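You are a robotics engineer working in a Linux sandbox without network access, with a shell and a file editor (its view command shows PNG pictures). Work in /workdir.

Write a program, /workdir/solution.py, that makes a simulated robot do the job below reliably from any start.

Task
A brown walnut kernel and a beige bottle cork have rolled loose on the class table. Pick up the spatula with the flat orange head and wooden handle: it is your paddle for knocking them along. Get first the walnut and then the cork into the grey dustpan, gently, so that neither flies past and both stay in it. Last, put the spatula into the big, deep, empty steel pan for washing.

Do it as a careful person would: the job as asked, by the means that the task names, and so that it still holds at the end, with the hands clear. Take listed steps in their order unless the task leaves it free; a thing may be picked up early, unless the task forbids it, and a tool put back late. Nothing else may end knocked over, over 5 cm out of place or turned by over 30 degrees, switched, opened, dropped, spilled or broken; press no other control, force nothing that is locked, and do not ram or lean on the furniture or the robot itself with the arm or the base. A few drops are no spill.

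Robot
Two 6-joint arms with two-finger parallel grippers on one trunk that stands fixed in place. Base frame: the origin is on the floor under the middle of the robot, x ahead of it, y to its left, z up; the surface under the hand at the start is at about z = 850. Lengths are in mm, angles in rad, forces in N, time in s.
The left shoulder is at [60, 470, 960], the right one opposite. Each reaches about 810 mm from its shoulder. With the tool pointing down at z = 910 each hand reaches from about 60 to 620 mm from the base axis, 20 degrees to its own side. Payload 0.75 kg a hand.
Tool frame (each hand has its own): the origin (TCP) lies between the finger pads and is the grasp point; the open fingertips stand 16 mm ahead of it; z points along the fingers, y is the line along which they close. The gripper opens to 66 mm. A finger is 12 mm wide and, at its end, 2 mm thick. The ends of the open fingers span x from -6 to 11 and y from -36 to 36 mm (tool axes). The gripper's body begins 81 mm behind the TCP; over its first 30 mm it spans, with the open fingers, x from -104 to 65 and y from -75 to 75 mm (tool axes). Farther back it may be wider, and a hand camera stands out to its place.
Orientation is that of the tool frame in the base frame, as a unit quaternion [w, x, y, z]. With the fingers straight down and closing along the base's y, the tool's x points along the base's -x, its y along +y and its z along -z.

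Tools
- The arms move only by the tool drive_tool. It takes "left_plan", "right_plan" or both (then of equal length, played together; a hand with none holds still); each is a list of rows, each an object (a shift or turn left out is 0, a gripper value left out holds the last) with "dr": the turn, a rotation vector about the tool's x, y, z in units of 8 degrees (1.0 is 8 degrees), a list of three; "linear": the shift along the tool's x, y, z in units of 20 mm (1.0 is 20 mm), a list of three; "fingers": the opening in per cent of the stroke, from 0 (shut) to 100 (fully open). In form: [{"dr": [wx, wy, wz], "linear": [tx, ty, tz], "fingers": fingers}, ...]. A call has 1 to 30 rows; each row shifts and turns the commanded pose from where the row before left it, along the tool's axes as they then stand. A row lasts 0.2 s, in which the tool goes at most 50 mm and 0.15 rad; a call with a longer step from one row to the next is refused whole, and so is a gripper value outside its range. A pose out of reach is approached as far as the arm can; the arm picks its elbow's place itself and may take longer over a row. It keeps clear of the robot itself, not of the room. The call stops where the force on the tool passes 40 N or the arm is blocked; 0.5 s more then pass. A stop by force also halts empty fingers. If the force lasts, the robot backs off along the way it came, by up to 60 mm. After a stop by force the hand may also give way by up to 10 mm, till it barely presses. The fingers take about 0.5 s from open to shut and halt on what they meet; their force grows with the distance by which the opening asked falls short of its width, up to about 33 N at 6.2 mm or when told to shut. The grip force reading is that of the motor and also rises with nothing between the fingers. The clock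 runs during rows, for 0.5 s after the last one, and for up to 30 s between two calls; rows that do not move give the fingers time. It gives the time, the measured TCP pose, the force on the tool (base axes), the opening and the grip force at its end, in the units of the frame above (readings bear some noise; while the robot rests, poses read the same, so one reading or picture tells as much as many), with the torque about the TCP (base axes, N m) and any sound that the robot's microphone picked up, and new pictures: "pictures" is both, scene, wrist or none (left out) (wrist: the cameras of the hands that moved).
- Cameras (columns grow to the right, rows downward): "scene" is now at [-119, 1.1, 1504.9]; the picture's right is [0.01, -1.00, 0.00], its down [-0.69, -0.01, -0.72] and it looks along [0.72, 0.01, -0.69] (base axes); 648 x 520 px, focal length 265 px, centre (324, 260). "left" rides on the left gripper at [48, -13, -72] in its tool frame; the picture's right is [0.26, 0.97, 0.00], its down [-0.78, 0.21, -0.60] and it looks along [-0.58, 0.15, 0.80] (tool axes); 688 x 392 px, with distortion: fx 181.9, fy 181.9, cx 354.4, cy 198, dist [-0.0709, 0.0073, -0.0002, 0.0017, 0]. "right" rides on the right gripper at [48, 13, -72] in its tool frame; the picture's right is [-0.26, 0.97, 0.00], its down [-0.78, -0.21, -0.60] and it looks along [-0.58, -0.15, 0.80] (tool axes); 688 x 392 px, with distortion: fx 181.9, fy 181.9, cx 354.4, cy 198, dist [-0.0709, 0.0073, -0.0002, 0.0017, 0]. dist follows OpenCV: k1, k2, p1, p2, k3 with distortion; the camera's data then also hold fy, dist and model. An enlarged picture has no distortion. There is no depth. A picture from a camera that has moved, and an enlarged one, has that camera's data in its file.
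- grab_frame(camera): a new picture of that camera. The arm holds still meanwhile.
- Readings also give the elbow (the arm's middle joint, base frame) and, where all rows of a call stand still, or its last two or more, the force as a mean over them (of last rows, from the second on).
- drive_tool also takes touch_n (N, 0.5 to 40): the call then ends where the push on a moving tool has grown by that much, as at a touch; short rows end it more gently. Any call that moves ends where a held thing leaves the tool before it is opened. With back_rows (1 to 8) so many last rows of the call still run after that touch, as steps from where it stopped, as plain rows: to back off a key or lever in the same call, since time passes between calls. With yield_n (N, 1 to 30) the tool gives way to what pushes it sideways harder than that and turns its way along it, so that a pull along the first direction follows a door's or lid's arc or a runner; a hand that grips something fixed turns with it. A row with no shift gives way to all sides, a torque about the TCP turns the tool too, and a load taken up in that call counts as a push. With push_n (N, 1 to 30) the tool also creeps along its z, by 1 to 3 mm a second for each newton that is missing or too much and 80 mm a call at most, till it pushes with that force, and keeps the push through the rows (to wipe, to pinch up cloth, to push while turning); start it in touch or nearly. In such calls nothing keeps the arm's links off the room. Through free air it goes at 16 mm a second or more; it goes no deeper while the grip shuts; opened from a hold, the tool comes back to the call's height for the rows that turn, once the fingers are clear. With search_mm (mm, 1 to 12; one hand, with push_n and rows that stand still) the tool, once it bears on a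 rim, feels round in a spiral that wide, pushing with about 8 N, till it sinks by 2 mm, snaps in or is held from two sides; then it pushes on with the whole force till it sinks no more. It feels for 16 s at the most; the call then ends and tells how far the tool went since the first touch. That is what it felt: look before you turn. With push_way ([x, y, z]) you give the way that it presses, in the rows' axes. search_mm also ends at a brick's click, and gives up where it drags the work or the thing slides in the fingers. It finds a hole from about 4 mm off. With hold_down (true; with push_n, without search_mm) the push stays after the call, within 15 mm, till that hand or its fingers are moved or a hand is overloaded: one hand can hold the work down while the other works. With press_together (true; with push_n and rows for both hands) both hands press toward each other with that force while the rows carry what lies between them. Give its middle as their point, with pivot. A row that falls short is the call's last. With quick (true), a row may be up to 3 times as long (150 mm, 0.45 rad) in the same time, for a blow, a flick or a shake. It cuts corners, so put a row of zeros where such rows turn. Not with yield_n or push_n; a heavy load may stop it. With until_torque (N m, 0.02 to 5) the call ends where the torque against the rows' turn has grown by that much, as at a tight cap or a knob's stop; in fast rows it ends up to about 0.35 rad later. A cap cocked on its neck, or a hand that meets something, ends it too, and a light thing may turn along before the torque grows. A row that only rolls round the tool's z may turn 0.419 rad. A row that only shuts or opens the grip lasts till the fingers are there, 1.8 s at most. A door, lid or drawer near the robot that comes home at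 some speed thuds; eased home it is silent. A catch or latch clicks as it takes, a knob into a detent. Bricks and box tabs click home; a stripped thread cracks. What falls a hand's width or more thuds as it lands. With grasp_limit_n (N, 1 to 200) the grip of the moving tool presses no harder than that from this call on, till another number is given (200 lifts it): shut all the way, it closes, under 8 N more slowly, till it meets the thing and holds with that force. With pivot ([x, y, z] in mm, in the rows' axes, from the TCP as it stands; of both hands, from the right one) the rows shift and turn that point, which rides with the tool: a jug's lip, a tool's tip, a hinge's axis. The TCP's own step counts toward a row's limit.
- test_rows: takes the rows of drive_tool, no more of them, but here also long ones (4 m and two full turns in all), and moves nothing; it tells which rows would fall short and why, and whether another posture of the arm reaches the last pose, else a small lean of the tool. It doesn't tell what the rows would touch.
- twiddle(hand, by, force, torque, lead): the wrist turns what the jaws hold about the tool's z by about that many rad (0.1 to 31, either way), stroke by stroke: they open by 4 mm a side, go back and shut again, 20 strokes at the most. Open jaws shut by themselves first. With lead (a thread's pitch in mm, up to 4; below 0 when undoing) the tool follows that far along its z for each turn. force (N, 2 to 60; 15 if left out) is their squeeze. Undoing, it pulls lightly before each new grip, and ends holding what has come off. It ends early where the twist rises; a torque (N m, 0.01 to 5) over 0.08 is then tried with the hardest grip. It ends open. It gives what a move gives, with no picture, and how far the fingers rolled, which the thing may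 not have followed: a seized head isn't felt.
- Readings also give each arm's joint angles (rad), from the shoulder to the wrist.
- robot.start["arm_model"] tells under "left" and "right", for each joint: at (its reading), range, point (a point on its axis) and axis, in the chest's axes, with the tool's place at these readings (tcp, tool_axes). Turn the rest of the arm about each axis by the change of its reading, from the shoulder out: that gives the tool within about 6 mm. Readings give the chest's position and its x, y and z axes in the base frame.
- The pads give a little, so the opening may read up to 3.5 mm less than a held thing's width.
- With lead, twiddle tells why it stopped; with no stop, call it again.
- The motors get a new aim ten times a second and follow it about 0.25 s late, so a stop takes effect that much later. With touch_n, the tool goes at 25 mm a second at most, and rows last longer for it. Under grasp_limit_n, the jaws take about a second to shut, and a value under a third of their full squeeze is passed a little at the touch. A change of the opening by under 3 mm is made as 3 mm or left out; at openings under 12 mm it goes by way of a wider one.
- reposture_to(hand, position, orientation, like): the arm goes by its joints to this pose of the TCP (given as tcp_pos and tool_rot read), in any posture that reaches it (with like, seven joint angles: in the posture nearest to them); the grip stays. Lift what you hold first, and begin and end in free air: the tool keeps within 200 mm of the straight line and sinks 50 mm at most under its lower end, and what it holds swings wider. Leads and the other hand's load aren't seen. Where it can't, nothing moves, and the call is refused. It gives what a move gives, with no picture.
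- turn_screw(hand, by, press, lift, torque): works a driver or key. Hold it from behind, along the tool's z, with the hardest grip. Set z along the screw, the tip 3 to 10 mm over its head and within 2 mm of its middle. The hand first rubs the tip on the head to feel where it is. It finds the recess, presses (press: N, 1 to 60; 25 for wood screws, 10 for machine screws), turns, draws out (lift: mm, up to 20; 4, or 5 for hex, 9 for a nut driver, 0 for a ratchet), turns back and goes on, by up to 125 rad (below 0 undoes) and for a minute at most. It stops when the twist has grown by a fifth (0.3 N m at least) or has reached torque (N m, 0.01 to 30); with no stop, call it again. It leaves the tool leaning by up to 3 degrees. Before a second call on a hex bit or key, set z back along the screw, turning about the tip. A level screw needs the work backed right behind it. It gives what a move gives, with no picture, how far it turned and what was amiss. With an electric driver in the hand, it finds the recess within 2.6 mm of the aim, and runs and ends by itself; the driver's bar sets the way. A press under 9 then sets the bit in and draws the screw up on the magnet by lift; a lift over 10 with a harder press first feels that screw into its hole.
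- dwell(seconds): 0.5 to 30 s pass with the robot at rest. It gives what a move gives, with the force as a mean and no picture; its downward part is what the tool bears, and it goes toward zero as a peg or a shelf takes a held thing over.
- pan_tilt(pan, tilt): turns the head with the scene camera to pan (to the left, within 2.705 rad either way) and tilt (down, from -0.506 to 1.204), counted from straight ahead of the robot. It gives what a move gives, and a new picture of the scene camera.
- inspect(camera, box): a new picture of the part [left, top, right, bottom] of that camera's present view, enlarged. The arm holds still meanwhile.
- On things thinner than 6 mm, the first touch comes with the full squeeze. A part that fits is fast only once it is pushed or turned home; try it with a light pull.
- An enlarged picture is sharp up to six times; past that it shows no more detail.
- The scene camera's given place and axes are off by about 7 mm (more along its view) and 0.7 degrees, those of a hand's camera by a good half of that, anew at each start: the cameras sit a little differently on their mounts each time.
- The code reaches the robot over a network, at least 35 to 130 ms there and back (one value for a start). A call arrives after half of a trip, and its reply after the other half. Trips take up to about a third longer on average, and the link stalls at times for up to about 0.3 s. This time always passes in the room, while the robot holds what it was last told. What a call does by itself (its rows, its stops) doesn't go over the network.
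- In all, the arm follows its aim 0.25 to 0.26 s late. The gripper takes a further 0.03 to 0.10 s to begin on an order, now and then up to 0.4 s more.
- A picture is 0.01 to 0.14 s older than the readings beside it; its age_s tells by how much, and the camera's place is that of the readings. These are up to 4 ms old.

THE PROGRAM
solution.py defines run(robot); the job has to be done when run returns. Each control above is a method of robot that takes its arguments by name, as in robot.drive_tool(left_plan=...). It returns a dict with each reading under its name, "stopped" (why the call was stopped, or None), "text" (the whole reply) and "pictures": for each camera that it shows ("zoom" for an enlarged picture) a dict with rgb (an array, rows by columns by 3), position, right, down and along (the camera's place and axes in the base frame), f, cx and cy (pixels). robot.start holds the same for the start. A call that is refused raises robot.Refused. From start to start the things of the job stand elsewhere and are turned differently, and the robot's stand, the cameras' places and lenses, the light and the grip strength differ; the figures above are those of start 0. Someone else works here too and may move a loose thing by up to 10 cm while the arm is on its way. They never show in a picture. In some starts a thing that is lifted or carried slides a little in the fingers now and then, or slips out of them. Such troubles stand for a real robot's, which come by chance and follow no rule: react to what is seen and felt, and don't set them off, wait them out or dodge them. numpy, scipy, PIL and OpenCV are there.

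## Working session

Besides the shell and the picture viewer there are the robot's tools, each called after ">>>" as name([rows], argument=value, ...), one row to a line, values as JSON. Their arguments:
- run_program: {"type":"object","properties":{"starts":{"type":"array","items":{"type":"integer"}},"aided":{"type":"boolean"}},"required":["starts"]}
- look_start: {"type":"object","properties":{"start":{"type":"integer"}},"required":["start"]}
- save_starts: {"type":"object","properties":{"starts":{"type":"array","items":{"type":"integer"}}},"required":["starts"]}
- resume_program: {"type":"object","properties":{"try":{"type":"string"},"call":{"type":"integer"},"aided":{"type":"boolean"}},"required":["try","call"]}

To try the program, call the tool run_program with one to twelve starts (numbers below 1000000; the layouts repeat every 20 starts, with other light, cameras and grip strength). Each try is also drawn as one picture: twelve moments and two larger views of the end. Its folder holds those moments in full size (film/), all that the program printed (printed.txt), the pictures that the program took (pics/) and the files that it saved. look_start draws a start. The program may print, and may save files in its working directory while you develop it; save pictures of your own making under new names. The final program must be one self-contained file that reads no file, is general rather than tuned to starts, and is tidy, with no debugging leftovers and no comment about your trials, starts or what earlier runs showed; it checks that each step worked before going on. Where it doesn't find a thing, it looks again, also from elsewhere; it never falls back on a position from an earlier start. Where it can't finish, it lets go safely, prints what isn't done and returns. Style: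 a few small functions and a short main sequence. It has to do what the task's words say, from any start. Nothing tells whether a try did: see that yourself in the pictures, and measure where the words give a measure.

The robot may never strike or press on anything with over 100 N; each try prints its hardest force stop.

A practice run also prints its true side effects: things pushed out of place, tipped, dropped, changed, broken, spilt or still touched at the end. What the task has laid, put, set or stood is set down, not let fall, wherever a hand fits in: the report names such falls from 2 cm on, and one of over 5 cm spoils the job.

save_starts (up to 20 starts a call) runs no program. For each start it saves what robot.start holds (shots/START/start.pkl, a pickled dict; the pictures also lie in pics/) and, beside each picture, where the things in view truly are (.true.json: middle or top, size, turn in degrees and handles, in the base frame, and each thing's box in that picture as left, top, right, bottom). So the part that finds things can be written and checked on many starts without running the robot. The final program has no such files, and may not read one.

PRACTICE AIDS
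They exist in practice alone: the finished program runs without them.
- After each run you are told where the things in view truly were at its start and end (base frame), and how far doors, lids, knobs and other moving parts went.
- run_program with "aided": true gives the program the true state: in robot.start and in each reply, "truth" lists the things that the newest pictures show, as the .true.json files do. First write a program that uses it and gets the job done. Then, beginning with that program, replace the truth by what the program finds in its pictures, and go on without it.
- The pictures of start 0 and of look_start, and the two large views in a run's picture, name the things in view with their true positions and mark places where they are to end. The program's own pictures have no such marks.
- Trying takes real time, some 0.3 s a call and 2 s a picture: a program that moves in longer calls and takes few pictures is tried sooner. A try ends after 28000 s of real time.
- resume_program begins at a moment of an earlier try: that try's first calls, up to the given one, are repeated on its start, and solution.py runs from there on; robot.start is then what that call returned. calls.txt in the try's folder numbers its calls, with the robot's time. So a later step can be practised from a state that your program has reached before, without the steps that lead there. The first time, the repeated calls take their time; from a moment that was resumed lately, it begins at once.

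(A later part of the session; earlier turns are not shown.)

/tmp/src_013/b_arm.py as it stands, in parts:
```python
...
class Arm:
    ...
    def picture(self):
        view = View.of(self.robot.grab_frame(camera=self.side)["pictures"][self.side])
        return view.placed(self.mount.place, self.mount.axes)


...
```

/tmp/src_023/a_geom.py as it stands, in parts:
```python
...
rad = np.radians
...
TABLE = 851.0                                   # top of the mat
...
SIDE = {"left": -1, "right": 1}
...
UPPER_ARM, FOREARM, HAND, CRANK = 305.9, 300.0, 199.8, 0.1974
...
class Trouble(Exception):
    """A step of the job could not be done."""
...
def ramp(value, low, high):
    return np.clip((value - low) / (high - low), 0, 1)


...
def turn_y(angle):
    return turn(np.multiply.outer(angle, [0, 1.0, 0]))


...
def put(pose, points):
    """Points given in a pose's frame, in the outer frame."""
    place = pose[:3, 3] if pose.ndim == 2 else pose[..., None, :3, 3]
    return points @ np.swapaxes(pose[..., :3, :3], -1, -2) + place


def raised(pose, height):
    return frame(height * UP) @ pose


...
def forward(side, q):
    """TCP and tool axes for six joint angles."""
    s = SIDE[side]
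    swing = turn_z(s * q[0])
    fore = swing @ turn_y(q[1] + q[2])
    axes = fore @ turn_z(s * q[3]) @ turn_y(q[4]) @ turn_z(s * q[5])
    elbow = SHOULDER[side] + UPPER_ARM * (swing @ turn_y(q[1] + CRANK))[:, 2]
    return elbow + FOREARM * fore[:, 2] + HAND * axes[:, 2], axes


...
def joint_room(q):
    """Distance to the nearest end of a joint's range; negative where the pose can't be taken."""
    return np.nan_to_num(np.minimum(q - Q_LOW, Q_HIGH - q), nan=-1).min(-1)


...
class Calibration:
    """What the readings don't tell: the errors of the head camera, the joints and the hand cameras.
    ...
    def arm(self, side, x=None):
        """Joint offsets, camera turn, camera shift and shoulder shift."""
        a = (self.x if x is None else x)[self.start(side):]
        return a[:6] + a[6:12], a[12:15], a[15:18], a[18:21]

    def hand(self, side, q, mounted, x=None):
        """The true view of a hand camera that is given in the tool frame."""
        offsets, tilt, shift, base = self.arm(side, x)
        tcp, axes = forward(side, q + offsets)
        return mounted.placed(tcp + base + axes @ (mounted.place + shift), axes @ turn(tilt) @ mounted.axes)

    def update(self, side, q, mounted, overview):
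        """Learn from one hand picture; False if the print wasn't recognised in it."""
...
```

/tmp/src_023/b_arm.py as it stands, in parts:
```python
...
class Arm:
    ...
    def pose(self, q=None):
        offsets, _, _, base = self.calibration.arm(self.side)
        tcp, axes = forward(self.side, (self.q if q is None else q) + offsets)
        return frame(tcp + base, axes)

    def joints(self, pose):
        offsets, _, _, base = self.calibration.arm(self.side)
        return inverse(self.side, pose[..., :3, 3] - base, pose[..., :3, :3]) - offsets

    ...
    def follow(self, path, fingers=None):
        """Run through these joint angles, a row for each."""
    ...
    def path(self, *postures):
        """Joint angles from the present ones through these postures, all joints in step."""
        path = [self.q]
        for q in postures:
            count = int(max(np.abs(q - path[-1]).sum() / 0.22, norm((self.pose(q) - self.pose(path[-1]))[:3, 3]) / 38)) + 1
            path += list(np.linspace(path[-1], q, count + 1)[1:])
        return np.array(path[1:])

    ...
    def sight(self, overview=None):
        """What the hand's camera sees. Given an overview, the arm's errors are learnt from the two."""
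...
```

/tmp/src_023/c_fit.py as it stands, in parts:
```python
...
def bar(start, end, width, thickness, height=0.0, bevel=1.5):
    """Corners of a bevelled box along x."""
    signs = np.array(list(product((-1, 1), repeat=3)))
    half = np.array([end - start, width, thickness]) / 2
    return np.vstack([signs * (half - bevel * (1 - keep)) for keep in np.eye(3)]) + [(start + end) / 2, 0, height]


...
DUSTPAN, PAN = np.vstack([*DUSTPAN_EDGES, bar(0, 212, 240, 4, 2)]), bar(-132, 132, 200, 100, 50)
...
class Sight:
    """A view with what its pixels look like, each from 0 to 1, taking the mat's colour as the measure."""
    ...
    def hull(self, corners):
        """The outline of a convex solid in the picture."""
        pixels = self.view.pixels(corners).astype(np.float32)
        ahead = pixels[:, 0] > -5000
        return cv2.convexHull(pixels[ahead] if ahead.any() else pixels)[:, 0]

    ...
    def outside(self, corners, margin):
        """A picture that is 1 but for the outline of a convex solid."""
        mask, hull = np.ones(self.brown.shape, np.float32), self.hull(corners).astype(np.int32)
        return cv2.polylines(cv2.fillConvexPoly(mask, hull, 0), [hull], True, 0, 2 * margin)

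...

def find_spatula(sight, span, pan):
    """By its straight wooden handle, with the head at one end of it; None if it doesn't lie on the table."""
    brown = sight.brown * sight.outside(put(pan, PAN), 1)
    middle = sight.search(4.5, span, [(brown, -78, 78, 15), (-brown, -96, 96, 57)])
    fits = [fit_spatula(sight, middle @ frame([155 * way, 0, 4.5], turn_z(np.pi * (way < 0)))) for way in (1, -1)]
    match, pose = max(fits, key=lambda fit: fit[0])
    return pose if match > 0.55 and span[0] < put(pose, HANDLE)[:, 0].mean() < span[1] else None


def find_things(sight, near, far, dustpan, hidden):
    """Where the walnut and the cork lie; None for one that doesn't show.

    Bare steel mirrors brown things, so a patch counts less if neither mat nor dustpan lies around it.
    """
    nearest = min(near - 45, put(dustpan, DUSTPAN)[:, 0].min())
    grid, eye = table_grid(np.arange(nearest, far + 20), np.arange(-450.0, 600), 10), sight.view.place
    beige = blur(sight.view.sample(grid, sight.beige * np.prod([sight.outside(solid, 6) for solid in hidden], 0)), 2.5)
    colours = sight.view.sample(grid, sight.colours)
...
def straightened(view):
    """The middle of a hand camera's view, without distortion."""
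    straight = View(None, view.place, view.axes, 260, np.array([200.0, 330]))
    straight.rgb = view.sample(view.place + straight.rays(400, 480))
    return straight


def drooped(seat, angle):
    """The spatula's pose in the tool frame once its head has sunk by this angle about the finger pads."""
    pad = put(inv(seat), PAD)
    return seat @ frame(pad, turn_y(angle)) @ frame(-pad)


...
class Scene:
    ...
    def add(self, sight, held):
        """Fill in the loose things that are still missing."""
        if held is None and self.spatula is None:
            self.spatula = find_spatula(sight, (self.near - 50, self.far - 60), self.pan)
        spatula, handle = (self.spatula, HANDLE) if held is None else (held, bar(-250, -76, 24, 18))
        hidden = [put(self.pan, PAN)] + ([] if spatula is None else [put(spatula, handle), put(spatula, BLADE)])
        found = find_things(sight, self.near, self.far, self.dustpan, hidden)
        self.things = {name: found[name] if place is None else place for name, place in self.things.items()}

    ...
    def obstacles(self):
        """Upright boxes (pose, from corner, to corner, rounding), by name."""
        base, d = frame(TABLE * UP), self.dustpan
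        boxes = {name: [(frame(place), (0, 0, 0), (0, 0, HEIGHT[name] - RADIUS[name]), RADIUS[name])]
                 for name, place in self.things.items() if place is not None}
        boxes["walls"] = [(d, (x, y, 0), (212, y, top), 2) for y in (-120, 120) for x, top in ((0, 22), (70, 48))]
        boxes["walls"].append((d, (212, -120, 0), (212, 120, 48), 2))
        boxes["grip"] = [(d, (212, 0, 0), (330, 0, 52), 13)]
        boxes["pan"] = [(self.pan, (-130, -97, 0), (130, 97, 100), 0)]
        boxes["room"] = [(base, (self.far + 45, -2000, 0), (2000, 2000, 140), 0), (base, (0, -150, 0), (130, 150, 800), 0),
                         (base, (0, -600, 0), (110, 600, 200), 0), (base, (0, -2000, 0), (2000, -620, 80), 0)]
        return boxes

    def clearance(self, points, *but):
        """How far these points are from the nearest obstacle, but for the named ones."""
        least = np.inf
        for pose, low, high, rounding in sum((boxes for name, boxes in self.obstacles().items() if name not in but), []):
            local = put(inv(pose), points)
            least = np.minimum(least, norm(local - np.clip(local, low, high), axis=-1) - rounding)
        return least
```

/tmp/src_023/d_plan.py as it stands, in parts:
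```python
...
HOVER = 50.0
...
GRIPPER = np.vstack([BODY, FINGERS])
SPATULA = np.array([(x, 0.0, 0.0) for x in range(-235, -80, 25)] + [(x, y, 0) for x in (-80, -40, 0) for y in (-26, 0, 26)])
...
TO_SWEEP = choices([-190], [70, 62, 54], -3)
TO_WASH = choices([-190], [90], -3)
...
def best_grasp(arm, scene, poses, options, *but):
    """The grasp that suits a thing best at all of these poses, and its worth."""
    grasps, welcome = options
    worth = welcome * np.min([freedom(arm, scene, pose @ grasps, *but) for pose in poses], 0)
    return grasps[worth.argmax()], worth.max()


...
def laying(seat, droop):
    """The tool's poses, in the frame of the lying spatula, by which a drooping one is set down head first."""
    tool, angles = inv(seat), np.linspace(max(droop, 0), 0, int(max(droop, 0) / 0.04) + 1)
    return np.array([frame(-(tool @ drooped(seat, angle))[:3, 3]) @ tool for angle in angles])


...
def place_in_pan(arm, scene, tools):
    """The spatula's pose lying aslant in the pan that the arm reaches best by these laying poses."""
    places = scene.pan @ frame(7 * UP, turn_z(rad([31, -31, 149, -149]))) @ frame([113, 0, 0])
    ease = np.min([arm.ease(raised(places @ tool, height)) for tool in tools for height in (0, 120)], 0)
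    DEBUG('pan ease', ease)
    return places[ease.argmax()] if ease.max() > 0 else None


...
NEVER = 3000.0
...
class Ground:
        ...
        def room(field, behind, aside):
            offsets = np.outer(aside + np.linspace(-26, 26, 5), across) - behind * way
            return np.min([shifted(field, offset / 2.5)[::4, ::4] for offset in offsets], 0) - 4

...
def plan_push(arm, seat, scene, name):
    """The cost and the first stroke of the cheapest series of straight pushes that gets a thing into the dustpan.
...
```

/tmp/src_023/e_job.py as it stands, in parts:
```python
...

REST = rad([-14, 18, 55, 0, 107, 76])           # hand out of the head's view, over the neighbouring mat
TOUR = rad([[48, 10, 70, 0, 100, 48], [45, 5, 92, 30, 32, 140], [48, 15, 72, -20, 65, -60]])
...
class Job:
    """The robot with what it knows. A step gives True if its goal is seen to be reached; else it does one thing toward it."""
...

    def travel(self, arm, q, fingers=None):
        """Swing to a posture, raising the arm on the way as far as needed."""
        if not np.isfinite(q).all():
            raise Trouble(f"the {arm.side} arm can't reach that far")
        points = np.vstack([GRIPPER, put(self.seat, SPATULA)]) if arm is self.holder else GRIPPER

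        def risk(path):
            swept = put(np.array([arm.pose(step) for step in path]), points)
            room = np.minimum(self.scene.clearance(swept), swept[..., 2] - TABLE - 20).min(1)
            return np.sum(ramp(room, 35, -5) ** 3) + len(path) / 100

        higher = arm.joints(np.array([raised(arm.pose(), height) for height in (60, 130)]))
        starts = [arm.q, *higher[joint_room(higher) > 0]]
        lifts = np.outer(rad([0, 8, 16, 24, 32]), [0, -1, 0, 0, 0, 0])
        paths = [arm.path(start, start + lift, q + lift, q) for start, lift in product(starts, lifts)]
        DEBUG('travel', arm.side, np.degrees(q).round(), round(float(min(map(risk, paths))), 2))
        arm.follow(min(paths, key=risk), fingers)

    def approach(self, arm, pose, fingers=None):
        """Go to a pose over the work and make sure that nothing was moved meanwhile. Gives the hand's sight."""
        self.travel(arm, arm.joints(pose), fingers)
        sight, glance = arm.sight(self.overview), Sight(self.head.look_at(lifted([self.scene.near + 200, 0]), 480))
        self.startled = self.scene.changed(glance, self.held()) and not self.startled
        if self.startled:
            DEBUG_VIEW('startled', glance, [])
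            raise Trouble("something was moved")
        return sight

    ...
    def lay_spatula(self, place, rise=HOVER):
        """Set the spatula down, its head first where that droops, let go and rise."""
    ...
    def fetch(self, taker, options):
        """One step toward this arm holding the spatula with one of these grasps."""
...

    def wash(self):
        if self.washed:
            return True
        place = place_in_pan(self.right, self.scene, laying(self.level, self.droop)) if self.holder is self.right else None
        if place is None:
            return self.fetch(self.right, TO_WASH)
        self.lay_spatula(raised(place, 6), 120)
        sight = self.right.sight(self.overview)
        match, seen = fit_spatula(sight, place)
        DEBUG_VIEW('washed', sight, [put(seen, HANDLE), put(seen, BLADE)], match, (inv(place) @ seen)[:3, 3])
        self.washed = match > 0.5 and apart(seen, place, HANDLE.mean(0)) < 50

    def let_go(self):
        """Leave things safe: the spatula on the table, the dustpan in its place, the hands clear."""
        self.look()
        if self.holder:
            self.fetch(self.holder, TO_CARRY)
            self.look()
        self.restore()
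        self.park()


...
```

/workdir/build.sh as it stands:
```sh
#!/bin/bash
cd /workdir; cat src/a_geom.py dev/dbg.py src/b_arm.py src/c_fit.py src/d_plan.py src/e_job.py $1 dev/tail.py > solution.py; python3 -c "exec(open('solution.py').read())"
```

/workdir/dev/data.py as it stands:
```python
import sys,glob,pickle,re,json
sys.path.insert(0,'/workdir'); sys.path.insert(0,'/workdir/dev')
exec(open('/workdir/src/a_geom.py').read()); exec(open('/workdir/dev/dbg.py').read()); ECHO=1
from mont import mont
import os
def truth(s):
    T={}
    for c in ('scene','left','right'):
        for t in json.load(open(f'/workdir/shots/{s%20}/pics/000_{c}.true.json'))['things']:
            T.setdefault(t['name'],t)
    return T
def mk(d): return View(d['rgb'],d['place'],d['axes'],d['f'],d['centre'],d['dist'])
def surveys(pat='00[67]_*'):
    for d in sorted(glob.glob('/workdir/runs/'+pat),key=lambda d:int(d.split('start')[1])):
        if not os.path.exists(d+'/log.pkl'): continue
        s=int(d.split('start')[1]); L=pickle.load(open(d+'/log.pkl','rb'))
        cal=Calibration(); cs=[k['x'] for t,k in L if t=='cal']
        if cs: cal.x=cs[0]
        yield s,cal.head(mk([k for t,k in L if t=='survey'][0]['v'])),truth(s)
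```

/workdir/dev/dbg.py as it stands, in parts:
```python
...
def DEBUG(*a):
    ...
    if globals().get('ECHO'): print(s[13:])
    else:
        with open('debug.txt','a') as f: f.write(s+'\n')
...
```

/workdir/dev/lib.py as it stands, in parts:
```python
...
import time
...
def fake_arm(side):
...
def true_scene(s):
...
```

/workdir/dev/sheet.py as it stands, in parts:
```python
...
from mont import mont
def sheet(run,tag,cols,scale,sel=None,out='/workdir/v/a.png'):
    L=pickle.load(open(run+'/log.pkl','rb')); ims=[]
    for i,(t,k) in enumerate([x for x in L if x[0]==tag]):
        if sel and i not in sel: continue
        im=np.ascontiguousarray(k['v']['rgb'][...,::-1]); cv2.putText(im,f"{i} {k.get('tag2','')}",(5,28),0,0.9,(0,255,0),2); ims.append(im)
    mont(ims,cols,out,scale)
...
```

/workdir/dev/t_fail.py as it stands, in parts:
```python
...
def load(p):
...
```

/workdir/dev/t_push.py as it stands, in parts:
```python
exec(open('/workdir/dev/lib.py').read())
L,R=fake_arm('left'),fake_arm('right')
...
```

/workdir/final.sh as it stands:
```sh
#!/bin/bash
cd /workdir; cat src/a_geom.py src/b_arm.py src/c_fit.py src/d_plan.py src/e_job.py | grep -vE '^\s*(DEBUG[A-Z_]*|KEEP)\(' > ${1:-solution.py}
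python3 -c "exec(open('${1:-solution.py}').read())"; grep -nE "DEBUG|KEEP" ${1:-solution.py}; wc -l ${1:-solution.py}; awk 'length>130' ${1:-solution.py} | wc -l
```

```bash
cd /workdir && python3 - <<'E'
import re
def sub(f,a,b):
    s=open(f).read(); assert s.count(a)==1,(f,a,s.count(a)); open(f,'w').write(s.replace(a,b))
sub('src/a_geom.py','''    """TCP and tool axes for six joint angles."""
    s = SIDE[side]
''','''    """TCP and tool axes for one or many sets of six joint angles."""
    s, q = SIDE[side], q.T
''')
sub('src/a_geom.py','''turn_y(q[1] + CRANK))[:, 2]
    return elbow + FOREARM * fore[:, 2] + HAND * axes[:, 2], axes''','''turn_y(q[1] + CRANK))[..., 2]
    return elbow + FOREARM * fore[..., 2] + HAND * axes[..., 2], axes''')
sub('src/e_job.py','REST = rad([-14, 18, 55, 0, 107, 76]) ','REST = rad([-14, 16, 50, 0, 114, 76]) ')
s=open('src/e_job.py').read()
a=s.index('    def travel('); b=s.index('    def approach(')
s=s[:a]+'''    def travel(self, arm, q, fingers=None):
        """Swing to a posture, raising the arm on the way as far as needed, also for a spatula that sinks further."""
        if not np.isfinite(q).all():
            raise Trouble(f"the {arm.side} arm can't reach that far")
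        loads = [put(drooped(self.seat, angle), SPATULA) for angle in rad([0, 17, 34])] if arm is self.holder else []
        points = np.vstack([GRIPPER, *loads])

        def risk(path):
            swept = put(arm.pose(np.vstack([arm.q, path])), points)
            close = ramp(np.minimum(self.scene.clearance(swept), swept[..., 2] - TABLE - 20), 35, -5) ** 3
            sideways = norm(np.diff(swept[..., :2], axis=0), axis=-1)
            return np.sum((np.maximum(close[1:], close[:-1]) * sideways / 30).max(1)) + len(path) / 100

        def above(q):
            higher = arm.joints(np.array([raised(arm.pose(q), height) for height in (0, 60, 130, 190)]))
            return [q, *higher[1:][joint_room(higher[1:]) > 0]]

        lifts = np.outer(rad([0, 8, 16, 24, 32]), [0, -1, 0, 0, 0, 0])
        paths = [arm.path(start, start + lift, end + lift, end, q) for start, end, lift in product(above(arm.q), above(q), lifts)]
        DEBUG('travel', arm.side, np.degrees(q).round(), round(float(min(map(risk, paths))), 2))
        arm.follow(min(paths, key=risk), fingers)

'''+s[b:]
open('src/e_job.py','w').write(s)
sub('src/c_fit.py','''                         (base, (0, -600, 0), (110, 600, 200), 0), (base, (0, -2000, 0), (2000, -620, 80), 0)]
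''','''                         (base, (0, -600, 0), (110, 600, 200), 0)]
        boxes["tubs"] = [(base, (self.near + 190, y, 0), (2000, y + 1000, 70), 0) for y in (-1585, 610)]
''')
E
grep -n "def path" -A 9 src/b_arm.py; python3 - <<'E'
import pickle,glob,numpy as np
seen={}
for d in sorted(glob.glob('/workdir/runs/0[12]*')):
    try: L=pickle.load(open(d+'/log.pkl','rb'))
    except Exception as e: continue
    s=int(d.split('start')[1])%20
    if s in seen: continue
    T={}
    for t,k in L[:12]: T.update(k.get('T',{}))
    seen[s]=1
    print(s,[(n,np.round(v['centre']).astype(int).tolist(),np.round(v['size']).astype(int).tolist()) for n,v in T.items() if n not in('dough spatula','walnut kernel','dustpan','bottle cork','deep steel pan')])
E
```

```text
83:    def path(self, *postures):
84-        """Joint angles from the present ones through these postures, all joints in step."""
85-        path = [self.q]
86-        for q in postures:
87-            count = int(max(np.abs(q - path[-1]).sum() / 0.22, norm((self.pose(q) - self.pose(path[-1]))[:3, 3]) / 38)) + 1
88-            path += list(np.linspace(path[-1], q, count + 1)[1:])
89-        return np.array(path[1:])
90-
91-    def settle(self, goal, point=np.zeros(3), within=(3, 3, 1.0)):
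92-        """Correct the pose till this point of the tool is close enough to its place."""Traceback (most recent call last):
  File "<stdin>", line 11, in <module>
KeyError: 'size'
```

```bash
cd /workdir && python3 - <<'E'
import pickle,glob,numpy as np
seen={}
for d in sorted(glob.glob('/workdir/runs/0[12]*')):
    try: L=pickle.load(open(d+'/log.pkl','rb'))
    except Exception as e: continue
    s=int(d.split('start')[1])%20
    if s in seen: continue
    T={}
    for t,k in L[:]: T.update(k.get('T',{}))
    seen[s]=1
    print(s,[(n[:12],np.round(v['centre']).astype(int).tolist(),v.get('foot_top_z')) for n,v in T.items() if n not in('dough spatula','walnut kernel','dustpan','bottle cork','deep steel pan')])
print(T['dustpan'])
E
```

```text
0 [('baking mat', [555, -655, 851], None), ('lidded tub l', [570, -700, 916], [911.0, 920.0]), ('lidded tub', [570, -700, 884], [851.0, 917.0]), ('baking spit', [863, -77, 882], [842.0, 921.0])]
1 [('baking mat', [515, 813, 851], None), ('lidded tub l', [530, 780, 916], [911.0, 920.0]), ('lidded tub', [530, 780, 884], [851.0, 917.0]), ('baking spit', [805, 707, 882], [842.0, 921.0]), ('pastry brush', [875, 259, 899], [854.0, 944.0]), ('steel pan', [875, 285, 883], [850.0, 915.0])]
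5 [('baking mat', [615, 813, 851], None), ('lidded tub l', [630, 780, 916], [911.0, 920.0]), ('lidded tub', [630, 780, 884], [851.0, 917.0])]
9 [('baking mat', [515, 863, 851], None), ('lidded tub', [530, 830, 884], [851.0, 917.0]), ('baking spit', [805, 757, 882], [842.0, 921.0]), ('lidded tub l', [530, 830, 916], [911.0, 920.0]), ('pastry brush', [875, 309, 899], [854.0, 944.0]), ('steel pan', [875, 335, 883], [850.0, 915.0])]
2 [('baking mat', [515, 813, 851], None), ('lidded tub l', [530, 780, 916], [911.0, 920.0]), ('lidded tub', [530, 780, 884], [851.0, 917.0]), ('baking spit', [813, -77, 882], [842.0, 921.0]), ('pastry brush', [875, 259, 899], [854.0, 944.0]), ('steel pan', [875, 285, 883], [850.0, 915.0])]
13 [('baking mat', [500, 3, 851], None), ('lidded tub l', [520, -750, 916], [911.0, 920.0]), ('lidded tub', [520, -750, 884], [851.0, 917.0]), ('baking spit', [805, 657, 882], [842.0, 921.0]), ('pastry brush', [875, 209, 899], [854.0, 944.0]), ('steel pan', [875, 235, 883], [850.0, 915.0])]
3 [('baking mat', [550, -47, 851], None), ('lidded tub l', [580, 680, 916], [911.0, 920.0]), ('lidded tub', [570, -800, 884], [851.0, 917.0])]
4 [('baking mat', [550, 103, 851], None), ('lidded tub l', [570, -650, 916], [911.0, 920.0]), ('lidded tub', [570, -650, 884], [851.0, 917.0])]
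6 [('baking mat', [500, 103, 851], None), ('lidded tub l', [520, -650, 916], [911.0, 920.0]), ('lidded tub', [520, -650, 884], [851.0, 917.0])]
7 [('baking mat', [550, 53, 851], None), ('lidded tub l', [570, -700, 916], [911.0, 920.0]), ('lidded tub', [570, -700, 884], [851.0, 917.0])]
8 [('baking mat', [650, 103, 851], None), ('lidded tub l', [670, -650, 916], [911.0, 920.0]), ('lidded tub', [670, -650, 884], [851.0, 917.0])]
10 [('baking mat', [550, -47, 851], None), ('lidded tub l', [570, -800, 916], [911.0, 920.0]), ('lidded tub', [570, -800, 884], [851.0, 917.0])]
11 [('baking mat', [550, -47, 851], None), ('lidded tub l', [570, -800, 916], [911.0, 920.0]), ('lidded tub', [570, -800, 884], [851.0, 917.0])]
14 [('baking mat', [565, 813, 851], None), ('lidded tub l', [570, -700, 916], [911.0, 920.0]), ('lidded tub', [580, 780, 884], [851.0, 917.0]), ('baking spit', [863, -77, 882], [842.0, 921.0]), ('steel pan', [925, 285, 883], [850.0, 915.0])]
15 [('baking mat', [615, 763, 851], None), ('lidded tub l', [620, -750, 916], [911.0, 920.0]), ('lidded tub', [620, -750, 884], [851.0, 917.0]), ('pastry brush', [975, 209, 899], [854.0, 944.0]), ('steel pan', [975, 235, 883], [850.0, 915.0]), ('baking spit', [913, -127, 882], [842.0, 921.0])]
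18 [('baking mat', [515, 763, 851], None), ('lidded tub', [520, -750, 884], [851.0, 917.0]), ('lidded tub l', [520, -750, 916], [911.0, 920.0]), ('baking spit', [813, -127, 882], [842.0, 921.0]), ('pastry brush', [875, 209, 899], [854.0, 944.0]), ('steel pan', [875, 235, 883], [850.0, 915.0])]
12 [('baking mat', [565, 813, 851], None), ('lidded tub l', [580, 780, 916], [911.0, 920.0]), ('lidded tub', [580, 780, 884], [851.0, 917.0]), ('baking spit', [855, 708, 882], [842.0, 921.0]), ('pastry brush', [925, 259, 899], [854.0, 944.0]), ('steel pan', [925, 285, 883], [850.0, 915.0])]
16 [('baking mat', [515, 763, 851], None), ('lidded tub l', [520, -750, 916], [911.0, 920.0]), ('lidded tub', [520, -750, 884], [851.0, 917.0]), ('baking spit', [805, 658, 882], [842.0, 921.0]), ('pastry brush', [875, 209, 899], [854.0, 944.0]), ('steel pan', [875, 235, 883], [850.0, 915.0])]
17 [('baking mat', [565, 763, 851], None), ('lidded tub l', [570, -750, 916], [911.0, 920.0]), ('lidded tub', [570, -750, 884], [851.0, 917.0]), ('baking spit', [855, 657, 882], [842.0, 921.0]), ('pastry brush', [925, 209, 899], [854.0, 944.0]), ('steel pan', [925, 235, 883], [850.0, 915.0])]
19 [('baking mat', [605, -755, 851], None), ('lidded tub l', [620, -800, 916], [911.0, 920.0]), ('lidded tub', [620, -800, 884], [851.0, 917.0]), ('baking spit', [905, 608, 882], [842.0, 921.0])]
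{'name': 'dustpan', 'centre': [639.0, 188.0, 883.0], 'size': [343.0, 245.0, 64.0], 'yaw': -175.0, 'tilt': 0, 'foot_top_z': [851.0, 915.0], 'handles': [[757.0, 198.0, 900.0]]}
```

```bash
cd /workdir && python3 - <<'E'
def sub(f,a,b):
    s=open(f).read(); assert s.count(a)==1,(f,a,s.count(a)); open(f,'w').write(s.replace(a,b))
sub('src/c_fit.py','''def find_spatula(sight, span, pan):
    """By its straight wooden handle, with the head at one end of it; None if it doesn't lie on the table."""
    brown = sight.brown * sight.outside(put(pan, PAN), 1)
''','''def find_spatula(sight, span, mask):
    """By its straight wooden handle, with the head at one end of it; None if it doesn't lie in this part of the picture."""
    brown = sight.brown * mask
''')
sub('src/c_fit.py','''def find_things(''','''def spatula_in_pan(sight, pan):
    """Whether a view from above shows the spatula lying on the pan's floor."""
    floor = 1 - sight.outside(put(pan, bar(-120, 120, 176, 4, 5)), 1)
    spatula = find_spatula(sight, pan[0, 3] + np.array([-90, 90]), floor)
    DEBUG('in pan', None if spatula is None else np.abs(put(inv(pan) @ spatula, SPATULA)).max(0))
    return spatula is not None and np.all(np.abs(put(inv(pan) @ spatula, SPATULA)) < [145, 112, 20])


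def find_things(''')
sub('src/c_fit.py','''find_spatula(sight, (self.near - 50, self.far - 60), self.pan)''','''find_spatula(sight, (self.near - 50, self.far - 60), sight.outside(put(self.pan, PAN), 1))''')
E
grep -n "^SPATULA" src/*.py; cat > dev/t_pan.py <<'E'
exec(open('/workdir/dev/lib.py').read())
ims=[]
for d in sorted(glob.glob('/workdir/runs/0[12]*')):
    try: L=pickle.load(open(d+'/log.pkl','rb'))
    except Exception: continue
    pan=None
    for t,k in L:
        if t=='scene': pan=k['s']['pan']
        if t=='view_washed':
            s=Sight(mk(k['v'])); print(d[14:],end=' '); r=spatula_in_pan(s,pan); print('   ->',r)
            im=s.view.rgb.copy(); cv2.polylines(im,[s.hull(put(pan, bar(-120, 120, 176, 4, 5))).astype(np.int32)],True,(0,255,0) if r else (255,0,0),1); ims.append(cv2.resize(im,None,fx=.5,fy=.5,interpolation=cv2.INTER_AREA))
while len(ims)%7: ims.append(ims[0]*0)
cv2.imwrite('/workdir/v/a.png',np.vstack([np.hstack(ims[i:i+7]) for i in range(0,len(ims),7)])[...,::-1])
E
python3 dev/t_pan.py | tr '\n' ' ' | sed 's/-> \(True\|False\)/-> \1\n/g'
```

```text
src/d_plan.py:10:SPATULA = np.array([(x, 0.0, 0.0) for x in range(-235, -80, 25)] + [(x, y, 0) for x in (-80, -40, 0) for y in (-26, 0, 26)])
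010_start129 fit [1.04, 0.62, 0.88] fit [1.04, 0.09, 0.0] in pan [110.5  78.5   4.5]    -> True
 011_start140 fit [1.0, 0.09, 0.0] fit [0.98, 0.57, 0.92] in pan [108.1  77.    4.5]    -> True
 011_start142 fit [1.01, 0.55, 0.88] fit [1.02, 0.09, 0.0] in pan [109.1  81.2   4.5]    -> True
 013_start161 fit [1.01, 0.13, 0.0] fit [1.0, 0.59, 0.9] in pan [108.9  80.6   4.5]    -> True
 013_start163 fit [1.03, 0.58, 1.0] fit [1.04, 0.09, 0.0] in pan [110.   79.8   4.5]    -> True
 013_start167 fit [1.05, 0.56, 0.99] fit [1.06, 0.08, 0.0] in pan [107.6  78.9   4.5]    -> True
 013_start171 fit [1.01, 0.61, 0.88] fit [1.02, 0.09, 0.0] in pan [109.3  81.6   4.5]    -> True
 013_start174 fit [1.03, 0.63, 0.91] fit [1.04, 0.09, 0.0] in pan [111.7  76.1   4.5]    -> True
 013_start178 fit [1.05, 0.62, 0.97] fit [1.05, 0.08, 0.0] in pan [111.   80.1   4.5]    -> True
 014_start163 fit [1.04, 0.58, 1.0] fit [1.03, 0.1, 0.0] in pan [109.   81.1   4.5]    -> True
 014_start168 fit [1.01, 0.58, 0.92] fit [1.01, 0.1, 0.0] in pan [109.2  80.    4.5]    -> True
 014_start175 fit [1.05, 0.61, 0.99] fit [1.05, 0.09, 0.0] in pan [109.2  80.6   4.5]    -> True
 023_start302 fit [1.04, 0.58, 0.83] fit [1.05, 0.08, 0.0] in pan [110.   73.3   4.5]    -> True
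 023_start304 fit [1.03, 0.59, 0.99] fit [1.03, 0.08, 0.0] in pan [108.3  81.6   4.5]    -> True
 023_start306 fit [1.0, 0.09, 0.0] fit [0.99, 0.57, 0.96] in pan [108.9  80.2   4.5]    -> True
 023_start310 fit [1.01, 0.09, 0.0] fit [1.01, 0.59, 0.97] in pan [109.4  78.9   4.5]    -> True
 023_start312 fit [1.04, 0.57, 0.97] fit [1.04, 0.09, 0.0] in pan [111.1  77.2   4.5]    -> True
 023_start316 fit [0.98, 0.11, 0.0] fit [0.99, 0.57, 0.87] in pan [108.1  78.3   4.5]    -> True
 023_start319 fit [1.01, 0.65, 1.0] fit [1.02, 0.1, 0.0] in pan [107.7  78.7   4.5]    -> True
 
```

View /workdir/v/a.png

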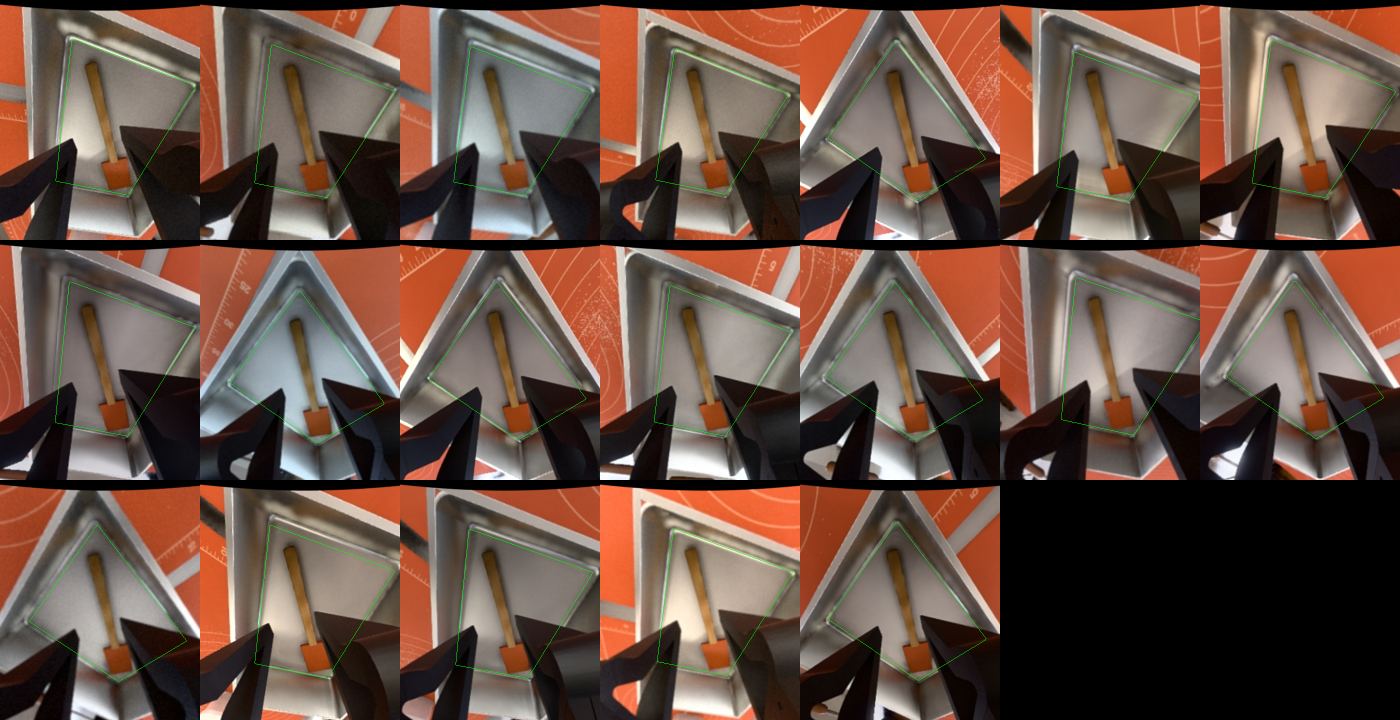

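```bash
cd /workdir && python3 - <<'E'
s=open('src/e_job.py').read()
a=s.index('    def wash('); b=s.index('    def let_go(')
s=s[:a]+'''    def look_into_pan(self):
        arm, tools = self.right, TO_WASH[0]
        place = place_in_pan(arm, self.scene, tools)
        if place is not None:
            self.travel(arm, arm.joints(raised(place @ tools[0], 126)))
            self.washed = spatula_in_pan(arm.sight(self.overview), self.scene.pan)
        return self.washed

    def wash(self):
        if self.washed:
            return True
        place = place_in_pan(self.right, self.scene, laying(self.level, self.droop)) if self.holder is self.right else None
        if place is not None:
            self.lay_spatula(raised(place, 6), 120)
            self.look_into_pan()
        elif self.holder or self.scene.spatula is not None or not self.look_into_pan():
            self.fetch(self.right, TO_WASH)

'''+s[b:]
open('src/e_job.py','w').write(s)
E
cat > /tmp/t.py <<'E'
exec(open('/workdir/dev/lib.py').read())
ECHO=0; os.chdir('/tmp'); n=p=0
for d in sorted(glob.glob('/workdir/runs/023*')):
    L=pickle.load(open(d+'/log.pkl','rb')); pan=None
    for t,k in L:
        if t=='scene': pan=k['s']['pan']
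        if t=='sight' and k['side']=='right' and pan is not None:
            c=Calibration(); c.x=k['x']; s=Sight(straightened(c.hand('right',k['q'],mk(k['v']))))
            r=spatula_in_pan(s,pan); sp=k['T']['dough spatula']['centre']; n+=1
            if r or (norm(np.array(sp[:2])-pan[:2,3])<80): print(d[-3:],k['n'],r,sp)
print(n)
E
python3 /tmp/t.py
```

```text
302 508 True [535.0, -474.0, 1024.0]
302 525 True [536.0, -483.0, 860.0]
304 380 False [595.0, -258.0, 991.0]
304 395 True [596.0, -258.0, 860.0]
306 302 True [587.0, -246.0, 989.0]
306 311 True [587.0, -247.0, 860.0]
310 260 False [590.0, -448.0, 985.0]
310 268 True [592.0, -448.0, 860.0]
312 283 False [620.0, -318.0, 980.0]
312 296 True [619.0, -319.0, 860.0]
316 335 False [487.0, -331.0, 989.0]
316 343 True [487.0, -332.0, 860.0]
317 442 False [533.0, -373.0, 977.0]
317 460 True [537.0, -377.0, 860.0]
317 462 False [537.0, -377.0, 860.0]
317 464 True [537.0, -377.0, 860.0]
317 466 False [537.0, -377.0, 860.0]
317 478 True [537.0, -377.0, 860.0]
317 480 False [537.0, -377.0, 860.0]
317 482 True [537.0, -377.0, 860.0]
317 484 False [537.0, -377.0, 860.0]
317 496 True [537.0, -377.0, 860.0]
317 498 False [537.0, -377.0, 860.0]
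317 500 True [537.0, -377.0, 860.0]
317 502 False [537.0, -377.0, 860.0]
317 514 True [537.0, -377.0, 860.0]
317 516 False [537.0, -377.0, 860.0]
317 518 True [537.0, -377.0, 860.0]
317 520 False [537.0, -377.0, 860.0]
319 416 True [598.0, -352.0, 1004.0]
319 426 True [594.0, -358.0, 860.0]
69
```

```bash
cd /workdir && cat > dev/t_travel.py <<'E'
exec(open('/workdir/dev/lib.py').read())
exec(open('/workdir/src/e_job.py').read())
ECHO=0; os.chdir('/tmp')
for s in range(0,20):
    sc=true_scene(s); job=Job.__new__(Job); job.scene=sc; out=[]
    for side,opt in (('left',TO_SWEEP),('right',TO_WASH)):
        arm=fake_arm(side); tool,w=best_grasp(arm,sc,[sc.spatula],opt)
        if w<0.3: continue
        job.holder=arm; job.seat=inv(tool); arm.q=arm.joints(raised(sc.spatula@tool,HOVER))
        def follow(path,f=None):
            P=arm.pose(np.vstack([arm.q,path])); res=[]
            for a in (0,20,34):
                sw=put(P,put(drooped(job.seat,rad(a)),SPATULA)); room=np.minimum(sc.clearance(sw),sw[...,2]-TABLE)
                side_=np.cumsum(np.r_[0,norm(np.diff(P[:,:2,3],axis=0),axis=-1)])
                m=(side_>8)&(side_<side_[-1]-8)
                res.append(int(room[m].min()))
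            out.append('%s n%d z%d %s'%(side[0],len(path),P[:,2,3].max()-TABLE,res)); arm.q=path[-1]
        arm.follow=follow; t=time.time()
        job.travel(arm,REST); out.append('%.1fs'%(time.time()-t))
        if side=='left':
            c,st=plan_push(arm,job.seat,sc,'walnut')
            if c<NEVER: job.travel(arm,arm.joints(st.pose(0,HOVER)@inv(job.seat))); job.travel(arm,REST)
        else:
            pl=place_in_pan(arm,sc,[tool]); job.travel(arm,arm.joints(raised(pl@tool,126)))
    print(s,' | '.join(out))
E
python3 dev/t_travel.py
```

```text
0 l n27 z358 [126, 70, 63] | 0.1s | l n38 z303 [61, 62, 63] | l n38 z303 [61, 62, 63]
1 r n39 z409 [89, 112, 77] | 0.0s | r n18 z358 [124, 59, 18]
2 r n31 z358 [125, 86, 45] | 0.1s | r n17 z358 [126, 65, 23]
3 l n36 z409 [105, 70, 45] | 0.1s | l n20 z358 [71, 66, 67] | l n20 z358 [71, 66, 67]
4 l n24 z303 [86, 70, 39] | 0.1s | l n29 z303 [38, 36, 32] | l n29 z303 [38, 36, 32] | r n26 z409 [110, 80, 84] | 0.1s | r n28 z409 [104, 52, 10]
5 l n26 z358 [156, 108, 70] | 0.1s | l n22 z358 [70, 54, 54] | l n22 z358 [70, 54, 54] | r n22 z358 [131, 71, 33] | 0.1s | r n26 z409 [102, 61, 18]
6 l n30 z303 [102, 60, 28] | 0.1s | l n45 z303 [55, 57, 66] | l n45 z303 [55, 57, 66]
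7 l n26 z358 [126, 95, 78] | 0.1s | l n38 z303 [37, 55, 57] | l n38 z303 [37, 55, 57] | r n24 z358 [88, 83, 45] | 0.1s | r n29 z409 [106, 43, 2]
8 
9 l n27 z303 [83, 33, 33] | 0.1s | l n27 z303 [62, 48, 42] | l n27 z303 [62, 48, 42] | r n26 z409 [94, 62, 51] | 0.0s | r n17 z358 [124, 59, 18]
10 l n28 z358 [176, 123, 84] | 0.1s | l n38 z303 [78, 77, 58] | l n38 z303 [78, 77, 58] | r n23 z358 [153, 97, 64] | 0.1s | r n15 z358 [124, 68, 26]
11 r n20 z358 [128, 65, 33] | 0.1s | r n16 z358 [121, 57, 16]
12 l n27 z303 [124, 66, 34] | 0.1s | l n34 z303 [69, 76, 52] | l n34 z303 [69, 76, 52] | r n26 z409 [151, 103, 64] | 0.0s | r n19 z409 [104, 54, 12]
13 r n30 z303 [50, 61, 60] | 0.1s | r n28 z358 [115, 50, 10]
14 
15 
16 l n29 z358 [124, 65, 48] | 0.1s | l n43 z303 [53, 65, 65] | l n43 z303 [53, 65, 65] | r n24 z358 [63, 40, 44] | 0.1s | r n15 z358 [122, 57, 16]
17 l n30 z358 [148, 115, 78] | 0.1s | l n42 z303 [53, 43, 61] | l n42 z303 [53, 43, 61] | r n25 z358 [116, 88, 52] | 0.1s | r n16 z358 [120, 66, 24]
18 l n27 z358 [83, 61, 53] | 0.1s | l n42 z358 [93, 43, 47] | l n42 z358 [93, 43, 47] | r n23 z358 [78, 68, 65] | 0.1s | r n25 z409 [100, 60, 17]
19 r n39 z409 [141, 106, 72] | 0.0s | r n19 z409 [105, 44, 2]
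```

```bash
cd /workdir && ./build.sh
```

```text
(no output)
```

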